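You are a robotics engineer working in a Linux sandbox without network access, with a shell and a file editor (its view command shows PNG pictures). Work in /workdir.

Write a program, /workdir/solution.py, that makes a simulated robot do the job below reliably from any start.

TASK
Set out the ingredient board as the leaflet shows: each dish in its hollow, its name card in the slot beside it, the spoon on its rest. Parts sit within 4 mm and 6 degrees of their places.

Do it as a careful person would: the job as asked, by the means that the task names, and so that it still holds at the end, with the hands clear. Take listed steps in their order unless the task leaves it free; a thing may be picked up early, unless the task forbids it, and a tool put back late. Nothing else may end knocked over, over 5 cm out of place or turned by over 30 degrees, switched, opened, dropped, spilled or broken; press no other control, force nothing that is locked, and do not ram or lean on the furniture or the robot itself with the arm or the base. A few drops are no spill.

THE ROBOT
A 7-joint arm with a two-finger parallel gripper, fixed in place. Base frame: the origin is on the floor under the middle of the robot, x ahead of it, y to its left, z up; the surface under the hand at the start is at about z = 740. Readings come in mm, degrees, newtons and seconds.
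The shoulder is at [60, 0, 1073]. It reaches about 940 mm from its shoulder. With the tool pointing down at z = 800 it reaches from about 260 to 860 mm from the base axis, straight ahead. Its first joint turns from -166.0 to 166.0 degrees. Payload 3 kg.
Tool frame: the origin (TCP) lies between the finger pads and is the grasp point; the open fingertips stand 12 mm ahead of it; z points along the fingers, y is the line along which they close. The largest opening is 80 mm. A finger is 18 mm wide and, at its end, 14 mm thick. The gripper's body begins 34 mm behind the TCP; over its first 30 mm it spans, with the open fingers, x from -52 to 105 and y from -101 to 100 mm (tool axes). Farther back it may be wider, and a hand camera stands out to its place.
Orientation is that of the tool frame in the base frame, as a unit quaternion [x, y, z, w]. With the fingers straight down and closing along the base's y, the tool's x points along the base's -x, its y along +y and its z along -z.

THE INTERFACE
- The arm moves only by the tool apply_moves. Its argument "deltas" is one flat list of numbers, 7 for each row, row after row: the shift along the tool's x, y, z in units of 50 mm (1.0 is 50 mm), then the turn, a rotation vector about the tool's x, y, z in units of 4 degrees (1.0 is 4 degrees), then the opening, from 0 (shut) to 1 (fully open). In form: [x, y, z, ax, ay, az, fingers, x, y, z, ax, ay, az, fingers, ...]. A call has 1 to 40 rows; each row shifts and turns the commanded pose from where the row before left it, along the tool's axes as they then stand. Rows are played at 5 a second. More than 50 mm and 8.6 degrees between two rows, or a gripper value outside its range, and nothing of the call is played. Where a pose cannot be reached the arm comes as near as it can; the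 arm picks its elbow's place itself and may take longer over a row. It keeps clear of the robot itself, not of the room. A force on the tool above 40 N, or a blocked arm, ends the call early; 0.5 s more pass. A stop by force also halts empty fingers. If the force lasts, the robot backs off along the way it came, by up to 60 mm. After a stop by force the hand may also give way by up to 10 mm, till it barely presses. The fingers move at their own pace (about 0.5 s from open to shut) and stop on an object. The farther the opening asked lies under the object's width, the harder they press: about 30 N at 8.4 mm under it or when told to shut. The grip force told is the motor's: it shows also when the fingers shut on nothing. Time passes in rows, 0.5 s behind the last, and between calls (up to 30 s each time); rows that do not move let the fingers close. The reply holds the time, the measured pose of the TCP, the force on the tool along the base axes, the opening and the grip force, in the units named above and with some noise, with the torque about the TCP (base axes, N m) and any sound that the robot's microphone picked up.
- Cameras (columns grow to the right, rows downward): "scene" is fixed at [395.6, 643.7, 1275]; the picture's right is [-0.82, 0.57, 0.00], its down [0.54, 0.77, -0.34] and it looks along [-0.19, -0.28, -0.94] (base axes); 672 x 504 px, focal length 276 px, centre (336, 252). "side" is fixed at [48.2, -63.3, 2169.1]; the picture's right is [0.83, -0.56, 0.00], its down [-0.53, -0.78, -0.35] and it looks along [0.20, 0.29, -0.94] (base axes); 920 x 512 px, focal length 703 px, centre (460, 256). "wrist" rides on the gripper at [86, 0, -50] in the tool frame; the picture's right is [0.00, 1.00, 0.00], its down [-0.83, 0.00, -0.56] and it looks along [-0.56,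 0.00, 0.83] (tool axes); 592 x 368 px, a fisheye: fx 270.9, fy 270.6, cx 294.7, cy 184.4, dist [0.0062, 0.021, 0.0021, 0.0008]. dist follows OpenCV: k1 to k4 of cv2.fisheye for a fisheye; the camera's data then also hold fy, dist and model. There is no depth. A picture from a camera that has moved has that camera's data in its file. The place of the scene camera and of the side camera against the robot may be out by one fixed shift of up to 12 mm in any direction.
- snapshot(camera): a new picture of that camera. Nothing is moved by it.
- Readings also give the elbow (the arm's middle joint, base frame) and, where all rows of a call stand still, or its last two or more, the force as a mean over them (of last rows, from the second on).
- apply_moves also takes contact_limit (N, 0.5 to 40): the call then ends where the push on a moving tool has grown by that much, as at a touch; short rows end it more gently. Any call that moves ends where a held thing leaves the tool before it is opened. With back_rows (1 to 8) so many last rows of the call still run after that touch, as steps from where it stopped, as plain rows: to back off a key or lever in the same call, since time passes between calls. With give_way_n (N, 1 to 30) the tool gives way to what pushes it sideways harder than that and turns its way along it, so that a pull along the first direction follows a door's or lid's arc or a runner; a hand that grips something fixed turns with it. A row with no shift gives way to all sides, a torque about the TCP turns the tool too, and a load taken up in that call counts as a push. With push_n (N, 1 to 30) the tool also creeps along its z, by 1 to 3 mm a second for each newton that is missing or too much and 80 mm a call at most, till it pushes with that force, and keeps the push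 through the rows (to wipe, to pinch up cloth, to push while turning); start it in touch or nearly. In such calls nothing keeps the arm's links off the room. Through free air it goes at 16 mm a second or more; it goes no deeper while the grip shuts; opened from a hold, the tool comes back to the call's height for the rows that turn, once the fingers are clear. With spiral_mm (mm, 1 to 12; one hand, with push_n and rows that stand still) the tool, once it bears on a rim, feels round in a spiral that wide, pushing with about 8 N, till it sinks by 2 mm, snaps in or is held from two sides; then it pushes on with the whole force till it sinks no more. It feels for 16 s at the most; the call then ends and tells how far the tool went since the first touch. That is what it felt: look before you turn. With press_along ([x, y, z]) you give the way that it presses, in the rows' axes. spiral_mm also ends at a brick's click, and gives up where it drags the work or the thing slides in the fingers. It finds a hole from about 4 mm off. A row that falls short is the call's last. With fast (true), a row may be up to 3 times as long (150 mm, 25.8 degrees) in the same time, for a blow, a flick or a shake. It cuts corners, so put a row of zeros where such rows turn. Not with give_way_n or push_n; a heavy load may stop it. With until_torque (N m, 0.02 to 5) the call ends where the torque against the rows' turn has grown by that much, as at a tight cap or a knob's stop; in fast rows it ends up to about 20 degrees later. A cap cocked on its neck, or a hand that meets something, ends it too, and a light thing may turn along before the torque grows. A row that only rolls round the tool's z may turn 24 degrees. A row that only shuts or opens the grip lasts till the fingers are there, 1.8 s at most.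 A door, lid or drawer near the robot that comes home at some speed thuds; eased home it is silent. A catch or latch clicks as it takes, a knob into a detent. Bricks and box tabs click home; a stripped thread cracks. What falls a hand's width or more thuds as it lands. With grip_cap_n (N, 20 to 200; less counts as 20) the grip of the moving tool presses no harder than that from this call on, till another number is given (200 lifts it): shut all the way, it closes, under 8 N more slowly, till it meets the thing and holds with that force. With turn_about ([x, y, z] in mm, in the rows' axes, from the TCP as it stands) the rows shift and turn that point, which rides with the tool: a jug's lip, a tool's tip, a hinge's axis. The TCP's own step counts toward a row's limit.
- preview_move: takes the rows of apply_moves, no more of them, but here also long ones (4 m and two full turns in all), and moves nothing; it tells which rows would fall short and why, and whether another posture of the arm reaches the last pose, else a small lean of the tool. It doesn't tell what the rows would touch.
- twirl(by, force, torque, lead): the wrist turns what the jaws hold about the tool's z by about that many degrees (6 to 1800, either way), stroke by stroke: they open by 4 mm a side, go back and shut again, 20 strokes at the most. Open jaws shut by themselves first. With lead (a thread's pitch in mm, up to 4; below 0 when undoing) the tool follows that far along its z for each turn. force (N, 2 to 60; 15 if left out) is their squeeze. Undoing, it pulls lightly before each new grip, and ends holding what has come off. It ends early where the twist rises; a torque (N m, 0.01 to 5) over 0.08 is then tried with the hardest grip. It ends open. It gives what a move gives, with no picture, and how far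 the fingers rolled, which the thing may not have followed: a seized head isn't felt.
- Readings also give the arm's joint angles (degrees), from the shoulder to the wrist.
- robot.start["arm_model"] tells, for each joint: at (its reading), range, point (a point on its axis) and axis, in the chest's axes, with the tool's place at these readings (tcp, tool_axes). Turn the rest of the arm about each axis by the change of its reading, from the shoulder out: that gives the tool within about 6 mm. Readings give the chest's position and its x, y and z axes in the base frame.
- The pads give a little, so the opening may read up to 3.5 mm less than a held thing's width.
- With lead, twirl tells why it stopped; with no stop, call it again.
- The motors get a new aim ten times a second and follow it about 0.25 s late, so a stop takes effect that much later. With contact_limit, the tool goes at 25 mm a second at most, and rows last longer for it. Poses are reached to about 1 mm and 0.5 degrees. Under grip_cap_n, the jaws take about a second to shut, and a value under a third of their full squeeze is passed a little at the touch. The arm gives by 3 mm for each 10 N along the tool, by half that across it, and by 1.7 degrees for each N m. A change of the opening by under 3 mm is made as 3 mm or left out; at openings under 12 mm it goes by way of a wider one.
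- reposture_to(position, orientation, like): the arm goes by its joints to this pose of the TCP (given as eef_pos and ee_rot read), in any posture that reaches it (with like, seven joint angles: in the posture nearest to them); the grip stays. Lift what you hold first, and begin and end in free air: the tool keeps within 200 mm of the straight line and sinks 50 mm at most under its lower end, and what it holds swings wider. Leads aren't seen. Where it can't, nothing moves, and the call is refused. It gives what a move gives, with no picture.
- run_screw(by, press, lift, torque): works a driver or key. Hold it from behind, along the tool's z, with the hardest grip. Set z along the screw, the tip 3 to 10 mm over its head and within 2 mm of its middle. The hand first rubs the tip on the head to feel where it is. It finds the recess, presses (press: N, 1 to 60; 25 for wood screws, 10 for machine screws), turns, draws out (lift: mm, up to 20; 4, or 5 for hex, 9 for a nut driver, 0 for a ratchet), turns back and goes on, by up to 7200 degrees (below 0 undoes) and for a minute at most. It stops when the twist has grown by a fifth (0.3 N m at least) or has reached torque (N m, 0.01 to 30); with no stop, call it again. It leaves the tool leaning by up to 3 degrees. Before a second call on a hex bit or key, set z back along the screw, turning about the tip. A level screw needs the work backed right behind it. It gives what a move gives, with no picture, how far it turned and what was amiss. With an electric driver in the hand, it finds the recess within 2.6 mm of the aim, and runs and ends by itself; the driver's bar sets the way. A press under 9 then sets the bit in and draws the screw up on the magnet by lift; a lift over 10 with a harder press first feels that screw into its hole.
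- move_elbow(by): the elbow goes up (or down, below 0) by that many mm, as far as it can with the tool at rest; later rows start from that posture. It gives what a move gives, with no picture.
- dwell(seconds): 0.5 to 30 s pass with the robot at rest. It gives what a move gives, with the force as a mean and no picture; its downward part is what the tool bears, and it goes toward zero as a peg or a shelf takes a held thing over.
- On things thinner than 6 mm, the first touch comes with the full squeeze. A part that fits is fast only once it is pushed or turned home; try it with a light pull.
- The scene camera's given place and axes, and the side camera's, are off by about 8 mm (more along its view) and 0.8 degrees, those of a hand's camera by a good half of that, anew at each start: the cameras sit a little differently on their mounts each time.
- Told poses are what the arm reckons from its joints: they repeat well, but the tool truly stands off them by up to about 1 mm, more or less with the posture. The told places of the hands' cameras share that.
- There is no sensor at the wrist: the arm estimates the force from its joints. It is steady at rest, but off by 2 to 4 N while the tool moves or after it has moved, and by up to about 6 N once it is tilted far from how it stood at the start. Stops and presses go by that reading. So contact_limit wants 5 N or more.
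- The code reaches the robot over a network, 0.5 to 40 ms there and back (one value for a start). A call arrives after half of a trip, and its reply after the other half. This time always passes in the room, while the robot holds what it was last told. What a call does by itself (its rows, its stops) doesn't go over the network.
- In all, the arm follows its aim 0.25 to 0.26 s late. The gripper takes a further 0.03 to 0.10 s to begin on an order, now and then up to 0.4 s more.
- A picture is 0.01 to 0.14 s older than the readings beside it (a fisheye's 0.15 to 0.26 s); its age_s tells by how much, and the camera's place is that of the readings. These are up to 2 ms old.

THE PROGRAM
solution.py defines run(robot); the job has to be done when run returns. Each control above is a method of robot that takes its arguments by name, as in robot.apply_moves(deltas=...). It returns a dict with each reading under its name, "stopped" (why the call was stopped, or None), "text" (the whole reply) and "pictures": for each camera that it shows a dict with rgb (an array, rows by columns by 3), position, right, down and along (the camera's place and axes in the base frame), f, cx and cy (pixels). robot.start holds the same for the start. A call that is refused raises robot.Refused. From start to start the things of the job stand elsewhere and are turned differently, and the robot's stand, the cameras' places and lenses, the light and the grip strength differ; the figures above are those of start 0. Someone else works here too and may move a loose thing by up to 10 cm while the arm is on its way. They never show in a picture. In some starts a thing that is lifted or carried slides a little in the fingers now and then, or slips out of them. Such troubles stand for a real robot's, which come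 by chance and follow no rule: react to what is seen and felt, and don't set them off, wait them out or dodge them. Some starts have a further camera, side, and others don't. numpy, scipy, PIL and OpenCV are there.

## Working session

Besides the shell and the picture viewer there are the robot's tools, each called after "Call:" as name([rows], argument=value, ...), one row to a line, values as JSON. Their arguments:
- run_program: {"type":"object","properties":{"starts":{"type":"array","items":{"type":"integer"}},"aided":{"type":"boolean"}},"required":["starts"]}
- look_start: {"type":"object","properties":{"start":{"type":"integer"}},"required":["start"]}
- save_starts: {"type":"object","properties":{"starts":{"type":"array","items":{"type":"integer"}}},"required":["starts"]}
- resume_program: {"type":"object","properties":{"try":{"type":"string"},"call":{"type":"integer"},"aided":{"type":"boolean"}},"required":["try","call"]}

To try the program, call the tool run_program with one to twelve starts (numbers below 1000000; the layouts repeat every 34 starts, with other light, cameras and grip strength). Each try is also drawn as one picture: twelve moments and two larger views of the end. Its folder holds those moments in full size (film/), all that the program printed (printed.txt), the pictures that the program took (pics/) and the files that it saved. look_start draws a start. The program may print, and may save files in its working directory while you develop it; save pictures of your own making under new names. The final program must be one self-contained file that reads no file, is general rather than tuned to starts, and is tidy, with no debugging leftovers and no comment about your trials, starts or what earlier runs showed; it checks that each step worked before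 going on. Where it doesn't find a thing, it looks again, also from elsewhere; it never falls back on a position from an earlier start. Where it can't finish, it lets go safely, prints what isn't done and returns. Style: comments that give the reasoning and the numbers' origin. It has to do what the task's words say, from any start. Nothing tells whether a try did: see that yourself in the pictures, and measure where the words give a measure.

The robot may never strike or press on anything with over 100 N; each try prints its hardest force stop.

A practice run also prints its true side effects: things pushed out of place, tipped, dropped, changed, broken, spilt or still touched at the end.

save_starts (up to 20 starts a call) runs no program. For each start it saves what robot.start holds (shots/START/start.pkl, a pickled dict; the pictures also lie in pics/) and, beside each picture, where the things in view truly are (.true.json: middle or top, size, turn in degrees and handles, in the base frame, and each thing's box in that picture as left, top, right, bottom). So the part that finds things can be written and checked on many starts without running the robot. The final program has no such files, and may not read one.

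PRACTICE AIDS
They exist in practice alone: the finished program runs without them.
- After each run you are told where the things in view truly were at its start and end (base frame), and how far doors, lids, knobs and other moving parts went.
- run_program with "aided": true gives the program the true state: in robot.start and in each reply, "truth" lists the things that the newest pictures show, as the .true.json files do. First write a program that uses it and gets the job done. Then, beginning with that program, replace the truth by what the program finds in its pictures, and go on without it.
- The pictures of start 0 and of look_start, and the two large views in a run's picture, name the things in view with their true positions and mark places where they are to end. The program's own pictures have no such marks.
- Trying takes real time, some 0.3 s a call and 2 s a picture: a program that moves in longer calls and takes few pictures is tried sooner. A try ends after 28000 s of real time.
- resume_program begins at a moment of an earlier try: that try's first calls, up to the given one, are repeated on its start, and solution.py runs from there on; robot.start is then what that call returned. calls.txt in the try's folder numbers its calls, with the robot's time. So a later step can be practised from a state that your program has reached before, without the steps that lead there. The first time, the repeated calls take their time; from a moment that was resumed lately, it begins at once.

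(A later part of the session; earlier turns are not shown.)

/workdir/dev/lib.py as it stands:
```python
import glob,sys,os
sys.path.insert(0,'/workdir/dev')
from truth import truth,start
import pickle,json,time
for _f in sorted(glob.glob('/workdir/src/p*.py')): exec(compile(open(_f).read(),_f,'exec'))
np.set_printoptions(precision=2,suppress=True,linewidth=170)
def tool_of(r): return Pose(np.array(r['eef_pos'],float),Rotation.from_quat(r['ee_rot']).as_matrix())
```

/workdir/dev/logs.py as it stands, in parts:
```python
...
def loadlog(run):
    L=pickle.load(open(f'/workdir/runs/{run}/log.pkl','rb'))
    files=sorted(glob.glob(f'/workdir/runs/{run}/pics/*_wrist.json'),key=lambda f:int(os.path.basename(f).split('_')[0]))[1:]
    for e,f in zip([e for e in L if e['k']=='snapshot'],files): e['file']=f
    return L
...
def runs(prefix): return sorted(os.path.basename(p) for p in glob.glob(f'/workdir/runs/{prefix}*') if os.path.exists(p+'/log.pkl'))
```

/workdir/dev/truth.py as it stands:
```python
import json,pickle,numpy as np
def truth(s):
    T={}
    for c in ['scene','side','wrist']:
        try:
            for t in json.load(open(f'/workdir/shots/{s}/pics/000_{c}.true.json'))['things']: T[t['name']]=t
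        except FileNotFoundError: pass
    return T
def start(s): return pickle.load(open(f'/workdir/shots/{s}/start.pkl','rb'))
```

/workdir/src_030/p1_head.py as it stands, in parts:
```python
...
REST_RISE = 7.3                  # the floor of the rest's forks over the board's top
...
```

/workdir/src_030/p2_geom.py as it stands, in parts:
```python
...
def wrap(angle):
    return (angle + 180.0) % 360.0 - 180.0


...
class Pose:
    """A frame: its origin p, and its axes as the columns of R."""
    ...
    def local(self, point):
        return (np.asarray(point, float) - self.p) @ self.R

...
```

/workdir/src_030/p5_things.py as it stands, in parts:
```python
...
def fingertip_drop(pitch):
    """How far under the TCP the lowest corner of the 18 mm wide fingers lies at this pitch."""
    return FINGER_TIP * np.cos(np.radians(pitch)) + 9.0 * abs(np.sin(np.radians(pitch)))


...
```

```bash
cd /workdir; cat dev/logs.py dev/spy.py dev/lean.py dev/e23.py dev/e49.py; head -5 dev/ends031.txt; ls runs | tail -30; cat runs/033_start1024/printed.txt
```

```text
from lib import *
def loadlog(run):
    L=pickle.load(open(f'/workdir/runs/{run}/log.pkl','rb'))
    files=sorted(glob.glob(f'/workdir/runs/{run}/pics/*_wrist.json'),key=lambda f:int(os.path.basename(f).split('_')[0]))[1:]
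    for e,f in zip([e for e in L if e['k']=='snapshot'],files): e['file']=f
    return L
def getview(run,e,mount=None):
    j=json.load(open(e['file']))
    j['rgb']=cv2.imread(e['file'][:-4]+'png')[:,:,::-1]
    v=View(j,tool_of(e),e['gripper_width'])
    return v.mount(mount) if mount is not None else v
def mount_of(L): return [e['mount'] for e in L if 'mount' in e][-1]
def board_of(L): return Pose(*[e['board'] for e in L if 'board' in e][-1])
RUNS=['012_start0','013_start11','013_start4','013_start29','013_start28']
def tp(t): return upright([*t['centre'][:2],t['foot_top_z'][0]],t['yaw'])
def tname(t): return {'Dish':t.name+' portion dish','Card':t.name+' name card','Spoon':'pointing spoon'}[type(t).__name__]
class Run:
    def __init__(s,run):
        s.name=run; s.L=loadlog(run); s.m=mount_of(s.L); s.B=board_of(s.L); s.snaps=[e for e in s.L if 'file' in e]
        s.B=[Pose(*e['board']) for e in s.L if 'board' in e][0]
        if os.path.exists(f'/workdir/v/cal_{run}.pkl'): p,Rm,s.m=pickle.load(open(f'/workdir/v/cal_{run}.pkl','rb')); s.B=Pose(p,Rm)
        s.table=s.B if s.B.R[:,1]@level(bearing(s.B.p))>0 else s.B@upright(np.zeros(3),180)
        v=getview(run,s.snaps[0],s.m); rgb,seen=v.plan(s.B,200,150,4); s.hue=np.median(hues(rgb[seen]),0)
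    def view(s,e):
        v=getview(s.name,e,s.m); v.board_hue=np.float32(s.hue); return v
THINGS=[Dish(n) for n in NAMES]+[Card(n) for n in NAMES]+[Spoon()]
def draw(v,t,pose,col=(0,255,0),im=None):
    im=v.rgb.copy() if im is None else im
    for p in v.project(pose.point(t.outline(pose.local(v.pose.p))[0])):
        x,y=np.round(p).astype(int)
        if 0<=x<im.shape[1] and 0<=y<im.shape[0]: im[y,x]=col
    return im
def true_board(T):
    b=T['ingredient board']; return upright([*b['centre'][:2],758.2],b['yaw'])
def err(t,T,B):
    q=T[tname(t)]; e=t.place(B).local(q['centre'])-UP*t.height/2
    return e,(0 if isinstance(t,Dish) else wrap(2*(q['yaw']-B.yaw))/2),q['tilt']
def runs(prefix): return sorted(os.path.basename(p) for p in glob.glob(f'/workdir/runs/{prefix}*') if os.path.exists(p+'/log.pkl'))


import pickle, json
def tname(t): return {'Dish':t.name+' portion dish','Card':t.name+' name card','Spoon':'pointing spoon'}[type(t).__name__]
class Spy:
    def __init__(s,robot):
        s.r=robot; s.start=robot.start; s.n=0; s.T={t['name']:t for t in robot.start.get('truth',[])}; s.stack=[]; s.thing=None; s.log=[]; s.Refused=robot.Refused; s.last=robot.start; s.notes=[]; s.job=None; s.inhand=None
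    @property
    def tag(s): return '/'.join(s.stack)+(' '+s.thing.label if s.thing else '')
    def __getattr__(s,k):
        f=getattr(s.r,k)
        def g(**kw):
            r=f(**kw); s.n+=1
            if k=='reposture_to': print('  repost',s.n,s.last['joint angles'],r['joint angles'])
            if 'eef_pos' in r: s.last=r
            tool=Pose(np.array(s.last['eef_pos']),Rotation.from_quat(s.last['ee_rot']).as_matrix())
            cur=tname(s.thing) if s.thing else None
            held=cur if s.job and s.job.arm.opening==0 and 'straighten' not in s.tag else None
            for t in [t for t in r.get('truth',[]) if 'tilt' in t]:
                o=s.T.get(t['name']); s.T[t['name']]=t
                if t['name']==held:
                    h=tool.local(t['centre'])
                    if s.inhand is not None and 2.9<np.abs(h-s.inhand).max()<30: print('  ~~ slide',s.n,s.tag,(h-s.inhand).round().tolist(),'tilt',t['tilt'],'w',s.last['gripper_width'])
                    s.inhand=h
                elif o and (np.abs(np.subtract(o['centre'],t['centre'])).max()>(2.5 if t['name']!=cur else 6.5) or abs(o['tilt']-t['tilt'])>(1 if t['name']!=cur and (t['centre'][2]>767 or 'card' not in t['name']) else 8)):
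                    if s.tag and not ('straighten' in s.tag and t['name']==cur): print('  !!',s.n,s.tag,'|',t['name'],o['centre'],o['yaw'],'->',t['centre'],t['yaw'],'tilt',t['tilt'])
            if not held: s.inhand=None
            if r.get('stopped') and 'as much as was asked' not in str(r['stopped']): print('  stop',s.n,s.tag,r['stopped'][:110])
            s.log.append(dict(n=s.n,k=k,tag=s.tag,held=held,T={a:dict(b) for a,b in s.T.items()},seen=[t['name'] for t in r.get('truth',[])],**{a:s.last[a] for a in ('eef_pos','ee_rot','gripper_width','force','clock','stopped','text')}))
            return r
        return g
def traced(spy,name):
    f=getattr(Job,name)
    def g(self,*a,**kw):
        spy.job=self; spy.stack.append(name); was=spy.thing
        if name in('set_out','inspect'): spy.thing=a[0]
        if name in('grip_afresh','search') or name=='straighten' and len(spy.stack)>2 or name=='find_board' and spy.n or name=='inspect' and 'review' in spy.stack: print('  >>',spy.n,spy.tag)
        try:
            r=f(self,*a,**kw)
            if name=='find_board': spy.log[-1].update(mount=self.arm.mount,board=(self.board.p,self.board.R))
            if name=='survey':
                for t in a[0]:
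                    q=spy.T.get(tname(t))
                    if t.pose is None: print('  survey missed',t.label)
                    elif q and np.linalg.norm(t.pose.point(UP*t.height/2)-q['centre'])>5: print('  survey off',t.label,(t.pose.point(UP*t.height/2)-q['centre']).round(1),round(t.pose.tilt),q['tilt'])
            return r
        finally:
            spy.stack.pop(); spy.thing=was
            if spy.log: spy.log[-1].setdefault('poses',{}).update({t.label:(t.pose.p,t.pose.R) for t in self.things if t.pose is not None})
            if name=='set_out': pickle.dump(spy.log,open('log.pkl','wb'))
    setattr(Job,name,g)
plain_run=run
def run(robot):
    spy=Spy(robot)
    for n in ('find_board','survey','search','set_out','take','carry','put','insert','grip_afresh','let_go','inspect','straighten','review'): traced(spy,n)
    try: plain_run(spy)
    finally:
        pickle.dump(spy.log,open('log.pkl','wb')); print('calls',spy.n,'clock',spy.last['clock'])

# practice only: force the second look, and tip each card over once
_there=Job.board_is_there; _carry=Job.carry; _inspect=Job.inspect; _put=Job.put
def _p(self,thing,hold):
    self.looks=0
    try: return _put(self,thing,hold)
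    finally: self.looks=9
def _t(self,view):
    self.looks=getattr(self,'looks',9)+1
    if self.looks==1: return False
    if self.looks==2:
        a=sum(slot_ends(view,slot_frame(self.board,c.name),3.0) is not None for c in self.cards if c not in self.done)
        near=sorted(self.done,key=lambda t:np.linalg.norm(t.place(self.board).p-view.tool.p))[:4]
        b=sum(bool(self.sits_well(t,self.sight(t,[view],t.place(self.board),t.standing))) for t in near)
        self.__dict__.setdefault('counts',[]).append((a,b))
        if len(self.counts)==15: print('second looks',self.counts)
    return _there(self,view)
_straighten=Job.straighten
def _s(self,card):
    spy=self.arm.robot; k=tname(card); pl=card.place(self.board)
    m=np.degrees(card.pose.R[:,2]@pl.R[:,1]); t0=spy.T[k]['tilt']
    _straighten(self,card); self.arm.look()
    print(f'  drag {card.name} measured {m:.1f} true {t0} -> {spy.T[k]["tilt"]}')
def _i(self,thing):
    tipped=self.__dict__.setdefault('tipped',[])
    if isinstance(thing,Card) and thing not in tipped:
        tipped.append(thing); pl=thing.place(self.board)
        thing.pose=rolled(pl,(8,-8,-6,6)[len(tipped)%4],5); _straighten(self,thing)
    return _inspect(self,thing)
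Job.board_is_there=_t; Job.put=_p; Job.inspect=_i; Job.straighten=_s
from logs import *
# end errors against the board pose that the seated cards and the told board give
A=[]
for run in [r for a in sys.argv[1:] for r in runs(a)]:
    L=loadlog(run); B=[Pose(*e['board']) for e in L if 'board' in e][0]
    E=[e for e in L if e['tag']=='review']
    if not E: continue
    T=E[-1]['T']; b=T['ingredient board']
    def f(x):
        P=B.nudged([x[0],x[1],0,0,0,x[2]]); r=[*((P.p-b['centre'])[:2]/0.35),wrap(P.yaw-b['yaw'])/0.3]
        for t in THINGS[7:14]:
            e,y,tl=err(t,T,P)
            if tl<3: r+=[e[0]/0.8,e[1]/0.5]
        return r
    x=least_squares(f,np.zeros(3)).x; P=B.nudged([x[0],x[1],0,0,0,x[2]])
    D=np.array([err(t,T,P)[0][:2] for t in THINGS]); A.append(D); n=np.linalg.norm(D,axis=1)
    print(run,'board',x.round(1),'spoon',D[-1].round(1),'worst',THINGS[n.argmax()].label,D[n.argmax()].round(1),'tilts',[T[tname(t)]['tilt'] for t in THINGS if T[tname(t)]['tilt']>1])
A=np.array(A); print(A.mean(0)[[0,1,2,3,4,5,6,14]].T,A.std(0)[[0,1,2,3,4,5,6,14]].T)
from lib import *
ORDER=['potato','tomato','chilli','ginger','onion','fenugreek','carrot']
for line in open(sys.argv[1]):
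    g=[np.array(p.split(),float) for p in line.split('|')]
    n,bx,by,yaw=g[0]
    items=[('spoon',REST,g[1][:3],g[1][3])]
    for k,v in zip(ORDER,g[2:]): items+=[(k+' dish',HOLLOWS[k],v[:3],None),(k+' card',SLOTS[k],v[3:6],v[6])]
    def errs(x):
        B=upright([bx+x[0],by+x[1],0],yaw+x[2]); return np.array([B.local(p)[:2]-q for _,q,p,_ in items])
    # the told board is rounded to 1 mm and 1 degree: settle it within that rounding by the cards
    x=least_squares(lambda x:errs(x)[2::2].ravel(),np.zeros(3),bounds=(-.5,.5)).x
    d=np.linalg.norm(errs(x),axis=1); raw=np.linalg.norm(errs(np.zeros(3)),axis=1)
    print(int(n),'board',x.round(1),f'worst {items[d.argmax()][0]} {d.max():.1f} mm (rounded board: {raw.max():.1f}); spoon {d[0]:.1f}; cards {d[2::2].max():.1f}; turn',max(abs(wrap(a-yaw)) for *_,a in items if a is not None),'z',sorted({int(p[2]) for _,_,p,_ in items}))
1022 396 425 -45 | 398 214 768 -46 | 440 468 775 500 526 769 -45 | 371 574 769 411 616 769 -45 | 546 396 769 587 437 769 -45 | 277 539 769 227 502 769 -45 | 510 305 769 472 254 769 -46 | 300 428 775 253 361 769 -45 | 398 330 775 327 286 769 -45
1024 421 -386 46 | 632 -381 768 45 | 378 -344 775 316 -285 769 46 | 271 -415 769 230 -374 769 46 | 446 -237 769 405 -194 769 46 | 309 -507 769 346 -557 769 46 | 539 -271 769 590 -308 769 46 | 421 -481 775 486 -528 769 45 | 516 -383 775 560 -453 769 46
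1027 511 402 -48 | 502 191 768 -48 | 554 440 775 618 499 769 -48 | 492 553 769 536 592 769 -48 | 659 366 769 702 405 769 -48 | 399 523 769 345 487 769 -48 | 618 277 769 578 227 769 -48 | 416 409 775 366 346 769 -48 | 507 308 775 435 266 769 -48
1029 439 248 -45 | 443 36 768 -45 | 482 290 775 541 351 769 -45 | 412 397 769 452 439 769 -45 | 590 221 769 631 262 769 -45 | 320 363 769 269 324 769 -45 | 553 128 769 516 78 769 -45 | 345 251 775 297 183 769 -45 | 441 152 775 371 109 769 -45
1031 576 392 -42 | 590 182 768 -42 | 615 436 775 674 499 769 -42 | 543 541 769 581 583 769 -42 | 727 371 769 766 415 769 -42 | 453 500 769 402 461 769 -42 | 695 280 769 661 225 769 -43 | 481 389 775 437 321 769 -43 | 583 297 775 515 249 769 -42
029_start89
029_start96
030_start1020
030_start1021
030_start1023
030_start1025
030_start1026
030_start1028
030_start1030
030_start1033
030_start1034
030_start1036
030_start1038
030_start1039
031_start1022
031_start1024
031_start1027
031_start1029
031_start1031
031_start1032
031_start1035
031_start1037
031_start1040
031_start1041
031_start1042
032_start1027
033_start1024
033_start1027
033_start1031
033_start1056
  survey missed fenugreek dish
  >> 141 set_out/search fenugreek dish
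  >> 272 set_out/put/insert/grip_afresh fenugreek card
  ~~ slide 290 set_out/inspect fenugreek card [-0.0, 1.0, -14.0] tilt 0 w 0.0
  >> 299 set_out/inspect/straighten fenugreek card
  drag fenugreek measured -7.4 true 7 -> 0
  ~~ slide 342 set_out/inspect carrot card [0.0, 2.0, -14.0] tilt 0 w 0.0
  >> 351 set_out/inspect/straighten carrot card
  drag carrot measured -5.0 true 4 -> 2
  ~~ slide 394 set_out/inspect ginger card [-0.0, -1.0, -14.0] tilt 0 w 0.0
  >> 403 set_out/inspect/straighten ginger card
  drag ginger measured 8.3 true 7 -> 8
  >> 417 set_out/inspect/straighten ginger card
  drag ginger measured 8.3 true 8 -> 8
  >> 431 set_out/inspect/straighten ginger card
  !! 436 set_out/inspect/straighten ginger card | carrot name card [559.0, -452.0, 769.0] 46.0 -> [560.0, -452.0, 769.0] 46.0 tilt 0
  drag ginger measured 8.5 true 8 -> 0
  ~~ slide 474 set_out/inspect onion card [-0.0, 0.0, -15.0] tilt 8 w 0.0
  >> 483 set_out/inspect/straighten onion card
  drag onion measured -6.7 true 5 -> 2
  ~~ slide 526 set_out/inspect tomato card [1.0, -1.0, -14.0] tilt 0 w 0.0
  ~~ slide 528 set_out/inspect tomato card [0.0, -4.0, -1.0] tilt 8 w 0.0
  >> 535 set_out/inspect/straighten tomato card
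  drag tomato measured -8.1 true 8 -> 2
  >> 569 set_out/put/insert/grip_afresh chilli card
  !! 582 set_out/put chilli card | onion name card [588.0, -305.0, 769.0] 46.0 -> [588.0, -306.0, 769.0] 46.0 tilt 0
  ~~ slide 587 set_out/inspect chilli card [-0.0, 1.0, -14.0] tilt 0 w 0.0
  ~~ slide 625 set_out/inspect potato card [0.0, 1.0, -14.0] tilt 4 w 0.0
  !! 627 set_out/inspect potato card | tomato name card [228.0, -373.0, 769.0] 46.0 -> [229.0, -373.0, 769.0] 46.0 tilt 0
second looks [(3, 0), (3, 1), (3, 1), (3, 2), (2, 3), (2, 3), (2, 3), (2, 3), (1, 4), (1, 3), (1, 2), (1, 3), (1, 2), (0, 4), (0, 2)]
  !! 657 set_out/put spoon | pointing spoon [631.0, -381.0, 774.0] 45.0 -> [630.0, -380.0, 771.0] 46.0 tilt 90
spoon: it does not sit well in its place
  >> 661 set_out/search spoon
spoon: it is not where it was
  >> 673 set_out/search spoon
spoon: it is not where it was
  >> 685 set_out/search spoon
  survey off spoon [-17.9 -18.8  -2.1] 0 90
spoon: it is not where it was
  >> 697 set_out/search spoon
  survey off spoon [-3.7 -6.3 -3.3] 0 90
spoon: it is not where it was
  >> 722 review/inspect fenugreek card
  >> 729 review/inspect chilli card
  >> 735 review/inspect/straighten chilli card
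  drag chilli measured -5.1 true 6 -> 8
  >> 749 review/inspect/straighten chilli card
  drag chilli measured -6.9 true 8 -> 8
  >> 763 review/inspect/straighten chilli card
  drag chilli measured -7.3 true 8 -> 8
  >> 777 review/inspect/straighten chilli card
  drag chilli measured -7.1 true 8 -> 8
  >> 791 review/inspect/straighten chilli card
  drag chilli measured -6.8 true 8 -> 2
  >> 806 review/inspect potato card
  >> 812 set_out/search spoon
  survey off spoon [228.6 106.  -17.2] 0 90
spoon: it is out of reach
spoon: it is out of reach
spoon: it is out of reach
spoon: it is out of reach
spoon: it is out of reach
  >> 843 review/inspect fenugreek card
  >> 850 review/inspect potato card
  >> 856 review/inspect/straighten potato card
  !! 859 review/inspect/straighten potato card | chilli name card [402.0, -195.0, 769.0] 46.0 -> [401.0, -195.0, 769.0] 46.0 tilt 0
  drag potato measured 5.0 true 3 -> 4
  >> 870 review/inspect/straighten potato card
  drag potato measured -5.1 true 4 -> 0
spoon: it is out of reach
spoon: it is out of reach
spoon: it is out of reach
spoon: it is out of reach
spoon: it is out of reach
  >> 897 review/inspect fenugreek card
Not in place: spoon
calls 903 clock 1281.4
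```

```bash
cd /workdir/dev; cat lib.py; cat > e50.py <<'E'
from logs import *
run=sys.argv[1]
L=loadlog(run); prev=None
for e in L:
    b=e['T'].get('ingredient board')
    key=(tuple(b['centre']),b['yaw']) if b else None
    if key!=prev: print(e['n'],e['k'],e['tag'],key,e['force'],e['stopped'])
    prev=key
E
python e50.py 033_start1024; python e50.py 033_start1027; python e50.py 033_start1031; python e50.py 033_start1056
```

```text
import glob,sys,os
sys.path.insert(0,'/workdir/dev')
from truth import truth,start
import pickle,json,time
for _f in sorted(glob.glob('/workdir/src/p*.py')): exec(compile(open(_f).read(),_f,'exec'))
np.set_printoptions(precision=2,suppress=True,linewidth=170)
def tool_of(r): return Pose(np.array(r['eef_pos'],float),Rotation.from_quat(r['ee_rot']).as_matrix())
1 apply_moves find_board ((421.0, -386.0, 756.0), 46.0) [0.6, 2.2, 0.2] None
476 apply_moves set_out/inspect onion card ((420.0, -385.0, 756.0), 46.0) [6.5, -3.4, 0.4] None
1 apply_moves find_board ((511.0, 402.0, 756.0), -48.0) [1.7, 2.4, 1.0] None
1 apply_moves find_board ((576.0, 392.0, 756.0), -42.0) [0.2, -0.7, 0.2] None
1 apply_moves find_board ((396.0, 425.0, 756.0), -45.0) [-1.2, 1.2, -0.1] None
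```

```bash
cd /workdir/dev; cat > e51.py <<'E'
from logs import *
run=sys.argv[1]; a,b=int(sys.argv[2]),int(sys.argv[3]); name=sys.argv[4]
L=loadlog(run); B=[Pose(*e['board']) for e in L if 'board' in e][0]
for e in L:
    if a<=e['n']<=b:
        t=tool_of(e); q=e['T'][name]
        print(e['n'],e['k'],e['tag'],B.local(t.p).round(1),'tilt',round(t.tilt),'w',e['gripper_width'],'F',(np.array(e['force'])@B.R).round(1),B.local(q['centre']).round(1),q['tilt'],q['yaw'],(e['stopped'] or '')[:40])
E
python e51.py 033_start1024 460 492 'onion name card'; python e51.py 033_start1024 640 662 'pointing spoon'
```

```text
460 apply_moves set_out/put/carry onion card [ -0.   -0.4 187.3] tilt 0 w 2.3 F [ 1.5 -2.5 -1.1] [  1.5  -0.8 171.3] 0 46.0 
461 dwell set_out/put/carry onion card [  0.1  -0.4 187.1] tilt 0 w 2.3 F [ 1.6 -2.6 -1. ] [  2.2  -0.1 171.3] 0 46.0 
462 snapshot set_out/put/carry onion card [  0.1  -0.4 187.1] tilt 0 w 2.3 F [ 1.6 -2.6 -1. ] [  2.2  -0.1 171.3] 0 46.0 
463 apply_moves set_out/put/carry onion card [175.1 -79.6 126.5] tilt 0 w 2.3 F [ 0.3 -2.1 -0.2] [176.7 -79.7 110.3] 0 46.0 
464 dwell set_out/put/carry onion card [175.  -79.6 126.5] tilt 0 w 2.3 F [ 0.3 -2.1  0. ] [176.7 -79.7 110.3] 0 46.0 
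465 snapshot set_out/put/carry onion card [175.  -79.6 126.5] tilt 0 w 2.3 F [ 0.3 -2.1  0. ] [176.7 -79.7 110.3] 0 46.0 
466 apply_moves set_out/put/insert onion card [172.8 -65.5  72.5] tilt 0 w 2.3 F [ 1.1 -2.1  1.1] [174.7 -64.9  56.3] 0 46.0 
467 apply_moves set_out/put/insert onion card [172.6 -66.   43.1] tilt 0 w 2.3 F [ 0.7 -3.5  0.1] [174.  -65.6  27.3] 0 46.0 
468 apply_moves set_out/put/insert onion card [172.2 -65.7  31.3] tilt 0 w 2.3 F [ 1.  -2.9  0.9] [174.  -65.6  15.3] 0 46.0 
469 apply_moves set_out/put onion card [172.2 -65.7  31.4] tilt 0 w 4.6 F [ 1.  -3.1  1. ] [174.  -65.6  11.3] 0 46.0 
470 apply_moves set_out/put onion card [172.2 -65.7  31.4] tilt 0 w 7.3 F [ 0.8 -3.   1. ] [174.  -64.2  11.3] 3 46.0 
471 apply_moves set_out/put onion card [172.2 -65.6 127.7] tilt 0 w 7.3 F [-0.1 -2.6  0.5] [174.  -62.7  11.3] 7 46.0 
472 apply_moves set_out/inspect onion card [175.1 -74.7 126.7] tilt 0 w 0.0 F [-0.4 -1.3  0.7] [174.  -62.7  11.3] 7 46.0 
473 apply_moves set_out/inspect onion card [175.3 -75.   59. ] tilt 0 w 0.0 F [ 1.6 -2.1  0.6] [174.  -62.7  11.3] 7 46.0 
474 apply_moves set_out/inspect onion card [174.8 -75.1  43.5] tilt 0 w 0.0 F [ 2.4 -3.6  0.5] [174.  -62.7  11.3] 8 46.0 stopped in row 15: the force on the tool
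475 apply_moves set_out/inspect onion card [174.7 -75.1  42.7] tilt 0 w 0.0 F [ 1.2 -3.1  0.3] [174.  -62.7  11.3] 8 46.0 
476 apply_moves set_out/inspect onion card [174.9 -70.3  43.5] tilt 0 w 0.0 F [ 2.1 -7.   0.4] [174.1 -59.9  11.3] 12 46.0 
477 apply_moves set_out/inspect onion card [175.4 -68.6 126.8] tilt 0 w 0.0 F [ 0.3 -1.3 -0.5] [174.7 -64.9  11.3] 5 46.0 
478 apply_moves set_out/inspect onion card [175.4 -68.6 126.8] tilt 0 w 40.0 F [ 0.1 -1.2 -0.4] [174.7 -64.9  11.3] 5 46.0 
479 dwell set_out/inspect onion card [175.4 -68.6 126.8] tilt 0 w 40.0 F [ 0.1 -1.3 -0.3] [174.7 -64.9  11.3] 5 46.0 
480 snapshot set_out/inspect onion card [175.4 -68.6 126.8] tilt 0 w 40.0 F [ 0.1 -1.3 -0.3] [174.7 -64.9  11.3] 5 46.0 
481 apply_moves set_out/inspect onion card [175.   -8.8 126.7] tilt 0 w 40.0 F [-0.3 -2.4  0.7] [174.7 -64.9  11.3] 5 46.0 
482 dwell set_out/inspect onion card [175.   -8.9 126.7] tilt 0 w 40.0 F [ 0.  -2.5  0.8] [174.7 -64.9  11.3] 5 46.0 
483 snapshot set_out/inspect onion card [175.   -8.9 126.7] tilt 0 w 40.0 F [ 0.  -2.5  0.8] [174.7 -64.9  11.3] 5 46.0 
484 apply_moves set_out/inspect/straighten onion card [174.4 -73.4 126.1] tilt 0 w 0.0 F [ 0.1 -1.6  0.4] [174.7 -64.9  11.3] 5 46.0 
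485 apply_moves set_out/inspect/straighten onion card [174.6 -73.9  58.9] tilt 0 w 0.0 F [-0.9 -2.7  0.2] [174.7 -64.9  11.3] 5 46.0 
486 apply_moves set_out/inspect/straighten onion card [175.  -75.1  44. ] tilt 0 w 0.0 F [ 1.2 -0.4  2.9] [174.7 -64.9  11.3] 8 46.0 stopped in row 15: the force on the tool
487 apply_moves set_out/inspect/straighten onion card [175.  -74.6  43.6] tilt 0 w 0.0 F [ 0.8 -1.4  4.6] [174.7 -64.9  11.3] 7 46.0 
488 apply_moves set_out/inspect/straighten onion card [175.  -70.   44.3] tilt 0 w 0.0 F [ 2.  -2.1  5.5] [174.  -62.7  11.3] 1 46.0 
489 apply_moves set_out/inspect/straighten onion card [174.8 -68.6 125.6] tilt 0 w 0.0 F [-0.4 -2.   1.2] [174.8 -62.   11.3] 2 46.0 
490 dwell set_out/inspect/straighten onion card [174.8 -68.7 125.5] tilt 0 w 0.0 F [-0.7 -1.9  1.1] [174.8 -62.   11.3] 2 46.0 
491 snapshot set_out/inspect/straighten onion card [174.8 -68.7 125.5] tilt 0 w 0.0 F [-0.7 -1.9  1.1] [174.8 -62.   11.3] 2 46.0 
492 apply_moves set_out/inspect onion card [174.8 -68.7 125.5] tilt 0 w 40.0 F [-0.5 -2.2  1.2] [174.8 -62.   11.3] 2 46.0 
640 dwell set_out/take spoon [305.2  51.7  34.5] tilt 0 w 26.0 F [ 0.  -2.3  0.4] [304.7  49.7  -3.7] 0 -44.0 
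641 snapshot set_out/take spoon [305.2  51.7  34.5] tilt 0 w 26.0 F [ 0.  -2.3  0.4] [304.7  49.7  -3.7] 0 -44.0 
642 apply_moves set_out/take spoon [304.4  51.1  30. ] tilt 0 w 26.0 F [ 0.1 -2.   1.2] [304.7  49.7  -3.7] 0 -44.0 
643 apply_moves set_out/take spoon [304.2  51.4   4.8] tilt 0 w 26.0 F [-1.1 -1.6 -0.6] [304.7  49.7  -3.7] 0 -44.0 
644 apply_moves set_out/take spoon [304.3  51.5   4.6] tilt 0 w 6.2 F [ 0.2 -1.3 -0.2] [304.   50.4  -3.7] 0 -44.0 
645 apply_moves set_out/take spoon [304.1  51.1  76.5] tilt 0 w 6.2 F [ 0.  -2.5 -0.5] [304.   50.4  68.3] 0 -43.0 
646 apply_moves set_out/put/carry spoon [ 148.9 -145.4   76.7] tilt 0 w 6.2 F [ 1.3 -2.9 -0.8] [ 149.8 -145.2   68.3] 0 46.0 
647 dwell set_out/put/carry spoon [ 149.  -145.5   76.8] tilt 0 w 6.2 F [ 1.2 -3.1 -0.9] [ 149.8 -145.2   68.3] 0 46.0 
648 snapshot set_out/put/carry spoon [ 149.  -145.5   76.8] tilt 0 w 6.2 F [ 1.2 -3.1 -0.9] [ 149.8 -145.2   68.3] 0 46.0 
649 apply_moves set_out/put/carry spoon [ -1.9   0.5 119.7] tilt 0 w 6.2 F [ 1.3 -0.9  0.2] [ -0.7  -0.1 111.3] 0 46.0 
650 dwell set_out/put/carry spoon [ -1.8   0.4 119.6] tilt 0 w 6.2 F [ 1.1 -0.9  0.2] [ -0.7  -0.1 111.3] 0 46.0 
651 snapshot set_out/put/carry spoon [ -1.8   0.4 119.6] tilt 0 w 6.2 F [ 1.1 -0.9  0.2] [ -0.7  -0.1 111.3] 0 46.0 
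652 apply_moves set_out/put/carry spoon [ 149.1 -146.1   76.9] tilt 0 w 6.2 F [ 1.5 -3.6  0.7] [ 150.5 -145.9   68.3] 0 46.0 
653 dwell set_out/put/carry spoon [ 149.  -145.9   76.8] tilt 0 w 6.2 F [ 1.2 -3.5  0.8] [ 150.5 -145.9   68.3] 0 46.0 
654 snapshot set_out/put/carry spoon [ 149.  -145.9   76.8] tilt 0 w 6.2 F [ 1.2 -3.5  0.8] [ 150.5 -145.9   68.3] 0 46.0 
655 apply_moves set_out/put spoon [ 149.4 -145.4   40.9] tilt 1 w 6.2 F [ 1.3 -2.1  0.5] [ 151.2 -145.2   32.3] 1 46.0 
656 apply_moves set_out/put spoon [ 149.  -146.1   24.8] tilt 1 w 6.2 F [-0.1 -1.9 -1.3] [ 150.5 -145.9   16.3] 1 45.0 stopped in row 9: the force on the tool 
657 apply_moves set_out/put spoon [ 149.  -146.1   24.9] tilt 1 w 16.3 F [-0.1 -1.8 -0.9] [ 150.5 -144.5   13.3] 90 46.0 
658 apply_moves set_out/put spoon [ 149.7 -145.4  126.7] tilt 1 w 16.3 F [ 0.5 -2.1  0.5] [ 150.5 -144.5   13.3] 90 46.0 
659 apply_moves set_out/inspect spoon [ 149.7 -145.4  126.7] tilt 1 w 40.3 F [ 0.5 -2.1  0.3] [ 150.5 -144.5   13.3] 90 46.0 
660 dwell set_out/inspect spoon [ 149.7 -145.4  126.7] tilt 1 w 40.3 F [ 0.7 -2.3  0.3] [ 150.5 -144.5   13.3] 90 46.0 
661 snapshot set_out/inspect spoon [ 149.7 -145.4  126.7] tilt 1 w 40.3 F [ 0.7 -2.3  0.3] [ 150.5 -144.5   13.3] 90 46.0 
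662 apply_moves set_out/search spoon [ 147.4 -149.1  202.3] tilt 25 w 80.0 F [ 2.  -2.6 -0.1] [ 150.5 -144.5   13.3] 90 46.0 
```

```bash
cd /workdir/dev; cat > e52.py <<'E'
from logs import *
for run in [r for a in ('01','02','03') for r in runs(a)]:
    try:
        L=loadlog(run); B=[Pose(*e['board']) for e in L if 'board' in e][0]
    except Exception as ex: continue
    for i,e in enumerate(L):
        if e['tag']=='set_out/put spoon' and L[i+1]['gripper_width']>10 and e['gripper_width']<10 and e['k']=='apply_moves':
            t=tool_of(e); q=e['T']['pointing spoon']; q2=L[i+2]['T']['pointing spoon']
            pitch=t.tilt
            goalz=REST_RISE+fingertip_drop(pitch)-4.5
            print(run,'tool',B.local(t.p).round(1),'pitch',round(pitch),'dz',round(B.local(t.p)[2]-goalz,1),'stop',bool(e['stopped']),'spoon',B.local(q['centre']).round(1),q['tilt'],round(wrap(q['yaw']-B.yaw),1),'->',B.local(q2['centre']).round(1),q2['tilt'])
E
python e52.py
```

```text
014_start34 tool [ 149.1 -145.7   18.3] pitch 1 dz 3.4 stop True spoon [ 151.7 -146.1   10.3] 0 -0.2 -> [ 151.7 -146.1   10.3] 0
014_start34 tool [ 151.9 -145.4   19.1] pitch 9 dz 3.0 stop True spoon [ 153.8 -145.3   10.3] 0 0.8 -> [ 153.8 -145.3   10.3] 0
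014_start34 tool [ 151.8 -145.8   19.8] pitch 9 dz 3.7 stop True spoon [ 153.1 -146.    10.3] 0 0.8 -> [ 153.1 -146.    10.3] 0
014_start34 tool [ 151.8 -145.7   19.2] pitch 9 dz 3.1 stop True spoon [ 153.1 -146.    10.3] 0 0.8 -> [ 153.1 -146.    10.3] 0
014_start34 tool [ 151.8 -145.9   19.8] pitch 9 dz 3.7 stop True spoon [ 153.1 -146.    10.3] 0 0.8 -> [ 153.1 -146.    10.3] 0
014_start34 tool [ 149.3 -145.8   20.4] pitch 9 dz 4.3 stop True spoon [ 151.7 -146.1   10.3] 3 -0.2 -> [ 151.7 -146.1   10.3] 0
014_start34 tool [ 151.4 -145.7   19.3] pitch 9 dz 3.2 stop True spoon [ 153.1 -146.    10.3] 0 0.8 -> [ 153.1 -146.    10.3] 0
014_start34 tool [ 151.4 -145.5   19.1] pitch 8 dz 3.1 stop True spoon [ 153.1 -146.    11.3] 0 -0.2 -> [ 153.1 -146.    10.3] 0
014_start34 tool [ 150.6 -146.1   18.9] pitch 9 dz 2.8 stop True spoon [ 153.1 -146.    10.3] 0 -0.2 -> [ 153.1 -146.    10.3] 0
014_start34 tool [ 151.7 -146.1   19.7] pitch 9 dz 3.6 stop True spoon [ 153.8 -146.7   10.3] 0 0.8 -> [ 153.8 -146.7   10.3] 0
014_start35 tool [ 145.2 -144.3   21. ] pitch 10 dz 4.7 stop True spoon [ 152.2 -144.5   10.7] 2 -0.2 -> [ 152.2 -143.1   10.7] 0
014_start36 tool [ 146.6 -146.3   16.3] pitch 11 dz 0.0 stop True spoon [ 149.5 -146.7   10.8] 0 -0.6 -> [ 149.5 -146.7   10.8] 0
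014_start36 tool [ 150.1 -145.2   19.3] pitch 9 dz 3.2 stop True spoon [ 152.3 -145.2   10.8] 0 0.4 -> [ 152.3 -145.2   10.8] 0
014_start37 tool [ 149.7 -145.3   17.3] pitch 1 dz 2.4 stop True spoon [ 152.1 -144.7   10.7] 0 -0.2 -> [ 152.1 -144.7   10.7] 0
014_start37 tool [ 148.4 -145.6   19.5] pitch 9 dz 3.4 stop True spoon [ 151.4 -145.4   10.7] 0 -0.2 -> [ 150.7 -146.1   10.7] 0
014_start37 tool [ 149.7 -145.9   19.6] pitch 9 dz 3.5 stop True spoon [ 152.1 -146.1   10.7] 0 0.8 -> [ 152.1 -146.1   10.7] 0
014_start38 tool [ 148.3 -146.7   18.2] pitch 1 dz 3.2 stop True spoon [ 151.  -146.9   11.1] 0 0.4 -> [ 151.  -146.9   11.1] 0
014_start38 tool [ 153.1 -145.3   18.2] pitch 5 dz 2.7 stop True spoon [ 158.  -145.5   11.1] 0 -0.6 -> [ 158.  -145.5   11.1] 0
014_start38 tool [ 151.5 -146.1   16.4] pitch 5 dz 0.8 stop True spoon [ 155.2 -146.9   11.1] 1 -0.6 -> [ 155.9 -146.2   11.1] 0
014_start38 tool [ 149.  -145.6   17.2] pitch 10 dz 1.0 stop True spoon [ 152.4 -145.5   12.1] 3 -0.6 -> [ 152.4 -146.9   11.1] 0
014_start39 tool [ 148.6 -145.3   17.6] pitch 9 dz 1.5 stop True spoon [ 151.9 -145.4   10.6] 0 0.2 -> [ 151.9 -145.4   10.6] 0
014_start40 tool [ 148.5 -145.5   16.8] pitch 10 dz 0.6 stop True spoon [ 151.8 -146.2    9. ] 0 -0.3 -> [ 151.8 -146.2    9. ] 0
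014_start41 tool [ 148.8 -145.1   17.6] pitch 10 dz 1.5 stop True spoon [ 151.7 -144.7   10.2] 0 0.2 -> [ 151.7 -144.7   10.2] 0
017_start11 tool [ 147.3 -145.    17.7] pitch 11 dz 1.4 stop True spoon [ 150.5 -144.8   10.3] 1 -0.6 -> [ 150.5 -144.8   10.3] 0
017_start40 tool [ 151.  -145.6   18. ] pitch 8 dz 2.1 stop True spoon [ 154.4 -146.2   10.3] 0 -0.4 -> [ 154.4 -146.2   10.3] 0
017_start41 tool [ 147.8 -146.3   17.5] pitch 11 dz 1.2 stop True spoon [ 151.  -145.9   10.3] 1 0.4 -> [ 151.  -145.9   10.3] 0
018_start11 tool [ 148.3 -146.2   17.9] pitch 10 dz 1.7 stop True spoon [ 150.6 -146.1   10.3] 0 -0.6 -> [ 150.6 -146.1   10.3] 0
018_start40 tool [ 151.  -146.9   18.3] pitch 9 dz 2.3 stop True spoon [ 154.5 -147.4   10.3] 0 -0.4 -> [ 153.5 -147.4   10.3] 0
019_start42 tool [ 149.9 -145.5   17.6] pitch 1 dz 2.7 stop True spoon [ 151.6 -145.7   10.3] 0 0.0 -> [ 152.3 -145.    10.3] 0
019_start43 tool [ 147.9 -145.9   15.7] pitch 0 dz 0.9 stop True spoon [ 151.1 -146.7   10.3] 0 -0.0 -> [ 151.8 -146.    10.3] 0
021_start4 tool [ 150.8 -146.1   16.8] pitch 1 dz 1.9 stop True spoon [ 152.9 -146.2   10.3] 0 -0.5 -> [ 152.9 -146.2   10.3] 0
021_start44 tool [ 148.5 -145.2   17.1] pitch 10 dz 0.9 stop True spoon [ 151.4 -144.8   10.3] 0 -0.6 -> [ 152.  -145.5   10.3] 0
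021_start46 tool [ 149.1 -145.7   18. ] pitch 1 dz 3.1 stop True spoon [ 152.2 -145.7   10.3] 0 -0.7 -> [ 152.2 -145.7   10.3] 0
021_start47 tool [ 149.  -146.7   19. ] pitch 9 dz 2.9 stop True spoon [ 152.  -147.2   10.3] 0 -0.0 -> [ 152.  -147.2   10.3] 0
021_start48 tool [ 149.1 -146.    17.2] pitch 10 dz 1.0 stop True spoon [ 150.6 -146.2   10.3] 0 -0.2 -> [ 150.6 -146.2   10.3] 0
021_start49 tool [ 149.2 -146.2   17.1] pitch 10 dz 0.9 stop True spoon [ 151.  -146.3   10.3] 0 -0.4 -> [ 151.  -146.3   10.3] 0
022_start50 tool [ 149.4 -147.1   18. ] pitch 10 dz 1.8 stop True spoon [ 152.9 -146.9   10.3] 0 -0.3 -> [ 152.9 -146.9   10.3] 0
022_start51 tool [ 149.  -146.9   17. ] pitch 10 dz 0.8 stop True spoon [ 152.3 -146.8   10.3] 0 -0.4 -> [ 152.3 -146.8   10.3] 0
022_start52 tool [ 149.2 -146.2   17.5] pitch 9 dz 1.4 stop True spoon [ 152.6 -146.2   10.3] 0 0.1 -> [ 152.6 -146.2   10.3] 0
022_start53 tool [ 149.  -146.9   18. ] pitch 10 dz 1.8 stop True spoon [ 152.1 -147.1   10.3] 0 0.5 -> [ 152.1 -147.1   10.3] 0
022_start54 tool [ 149.3 -145.5   17.7] pitch 1 dz 2.7 stop True spoon [ 150.9 -145.7   10.3] 0 0.3 -> [ 150.9 -145.7   10.3] 0
022_start55 tool [ 149.3 -145.5   18.2] pitch 1 dz 3.3 stop True spoon [ 152.6 -146.    10.3] 0 0.1 -> [ 152.6 -146.    10.3] 0
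022_start56 tool [ 150.9 -144.9   18.4] pitch 8 dz 2.5 stop True spoon [ 154.1 -144.7   11.3] 0 0.1 -> [ 154.1 -144.7   10.3] 0
022_start57 tool [ 144.9 -146.1   19.2] pitch 12 dz 2.8 stop True spoon [ 150.9 -146.    11.3] 2 -0.2 -> [ 150.9 -146.    10.3] 0
023_start55 tool [ 149.8 -145.4   16.9] pitch 1 dz 1.9 stop True spoon [ 152.8 -145.6   10.3] 0 0.2 -> [ 152.8 -145.6   10.3] 0
023_start58 tool [ 149.8 -144.3   16.8] pitch 8 dz 0.9 stop True spoon [ 152.4 -144.3   10.3] 0 0.0 -> [ 152.4 -144.3   10.3] 0
023_start59 tool [ 147.5 -145.7   17.2] pitch 11 dz 0.9 stop True spoon [ 151.1 -145.8   10.3] 1 -0.8 -> [ 151.1 -145.8   10.3] 0
023_start60 tool [ 147.9 -146.4   16.7] pitch 10 dz 0.5 stop True spoon [ 151.3 -143.7   10.3] 0 -0.1 -> [ 151.3 -143.7   10.3] 0
023_start61 tool [ 147.9 -144.9   18. ] pitch 12 dz 1.6 stop True spoon [ 150.9 -144.5   10.3] 1 0.1 -> [ 150.9 -144.5   10.3] 0
023_start62 tool [ 148.4 -146.2   17.7] pitch 0 dz 2.9 stop True spoon [ 152.  -146.2   10.3] 1 -0.1 -> [ 152.  -146.2   10.3] 0
023_start64 tool [ 149.5 -145.3   16.4] pitch 10 dz 0.2 stop True spoon [ 150.9 -145.8   10.3] 0 0.5 -> [ 150.9 -145.8   10.3] 0
023_start65 tool [ 147.3 -146.3   19.7] pitch 11 dz 3.4 stop True spoon [ 149.  -145.9   11.3] 4 -0.1 -> [ 149.  -145.9   10.3] 0
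023_start66 tool [ 148.9 -146.3   17.2] pitch 9 dz 1.1 stop True spoon [ 152.  -146.1   10.3] 0 -0.1 -> [ 152.  -146.1   10.3] 0
023_start67 tool [ 146.7 -145.2   20.7] pitch 10 dz 4.5 stop True spoon [ 150.1 -145.7   11.3] 3 0.5 -> [ 150.1 -145.7   10.3] 0
026_start2 tool [ 149.4 -146.    20.6] pitch 0 dz 5.8 stop True spoon [ 152.8 -145.8   10.3] 0 0.2 -> [ 152.8 -145.8   10.3] 0
026_start9 tool [ 148.9 -145.6   21.7] pitch 1 dz 6.7 stop True spoon [ 152.8 -145.    10.3] 1 -0.1 -> [ 152.8 -145.    10.3] 0
027_start17 tool [ 149.4 -145.8   18.7] pitch 10 dz 2.5 stop True spoon [ 160.6 -145.8   11.3] 4 0.7 -> [ 159.9 -145.2   10.3] 0
027_start51 tool [ 127.2 -146.3   22. ] pitch 0 dz 7.2 stop True spoon [ 151.5 -146.2   10.3] 0 0.6 -> [ 151.5 -146.2   10.3] 0
028_start68 tool [ 128.2 -145.9   18.8] pitch 0 dz 3.9 stop True spoon [ 151.7 -145.4   10.3] 0 -0.2 -> [ 151.7 -145.4   10.3] 0
028_start73 tool [ 149.5 -146.    17.5] pitch 10 dz 1.3 stop True spoon [ 152.  -146.6   10.3] 0 0.2 -> [ 152.  -146.6   10.3] 0
028_start78 tool [ 147.4 -145.5   17.3] pitch 11 dz 0.9 stop True spoon [ 150.7 -145.1   10.3] 1 -0.6 -> [ 150.  -145.8   10.3] 0
028_start83 tool [ 150.  -145.6   17.7] pitch 10 dz 1.5 stop True spoon [ 152.6 -145.7   10.3] 0 -0.4 -> [ 152.6 -145.7   10.3] 0
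029_start100 tool [ 150.6 -146.7   23.6] pitch 10 dz 7.4 stop True spoon [ 153.3 -146.7   16.3] 0 0.0 -> [ 153.3 -146.7   10.3] 0
029_start70 tool [ 148.6 -145.7   17.5] pitch 10 dz 1.3 stop True spoon [ 150.9 -145.7   10.3] 0 0.4 -> [ 150.9 -145.7   10.3] 0
029_start72 tool [ 147.2 -146.3   19.3] pitch 11 dz 3.0 stop True spoon [ 149.7 -145.9   10.3] 1 0.2 -> [ 149.7 -145.9   10.3] 0
029_start85 tool [ 149.7 -145.4   16.9] pitch 10 dz 0.7 stop True spoon [ 151.3 -146.    10.3] 0 0.5 -> [ 151.3 -146.    10.3] 0
029_start89 tool [ 149.1 -144.7   16.6] pitch 1 dz 1.7 stop True spoon [ 152.4 -144.    10.3] 0 0.3 -> [ 152.4 -144.    10.3] 0
029_start96 tool [ 147.6 -146.4   22.3] pitch 1 dz 7.4 stop True spoon [ 150.8 -145.1   16.3] 1 0.1 -> [ 150.8 -145.1   10.3] 0
032_start1027 tool [ 148.9 -145.6   17.3] pitch 9 dz 1.2 stop True spoon [ 152.4 -145.2   10.3] 0 0.3 -> [ 152.4 -145.2   10.3] 0
033_start1024 tool [ 149.  -146.1   24.8] pitch 1 dz 9.9 stop True spoon [ 150.5 -145.9   16.3] 1 -0.6 -> [ 150.5 -144.5   13.3] 90
033_start1027 tool [ 149.6 -145.6   19.3] pitch 9 dz 3.2 stop True spoon [ 151.6 -146.    10.3] 0 0.2 -> [ 151.6 -146.    10.3] 0
033_start1031 tool [ 147.9 -146.    17.1] pitch 10 dz 0.9 stop True spoon [ 151.5 -145.2   10.3] 0 0.4 -> [ 151.5 -145.2   10.3] 0
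033_start1056 tool [ 149.1 -146.1   16.6] pitch 10 dz 0.4 stop True spoon [ 152.3 -146.5   10.3] 0 -0.6 -> [ 152.3 -146.5   10.3] 0
```

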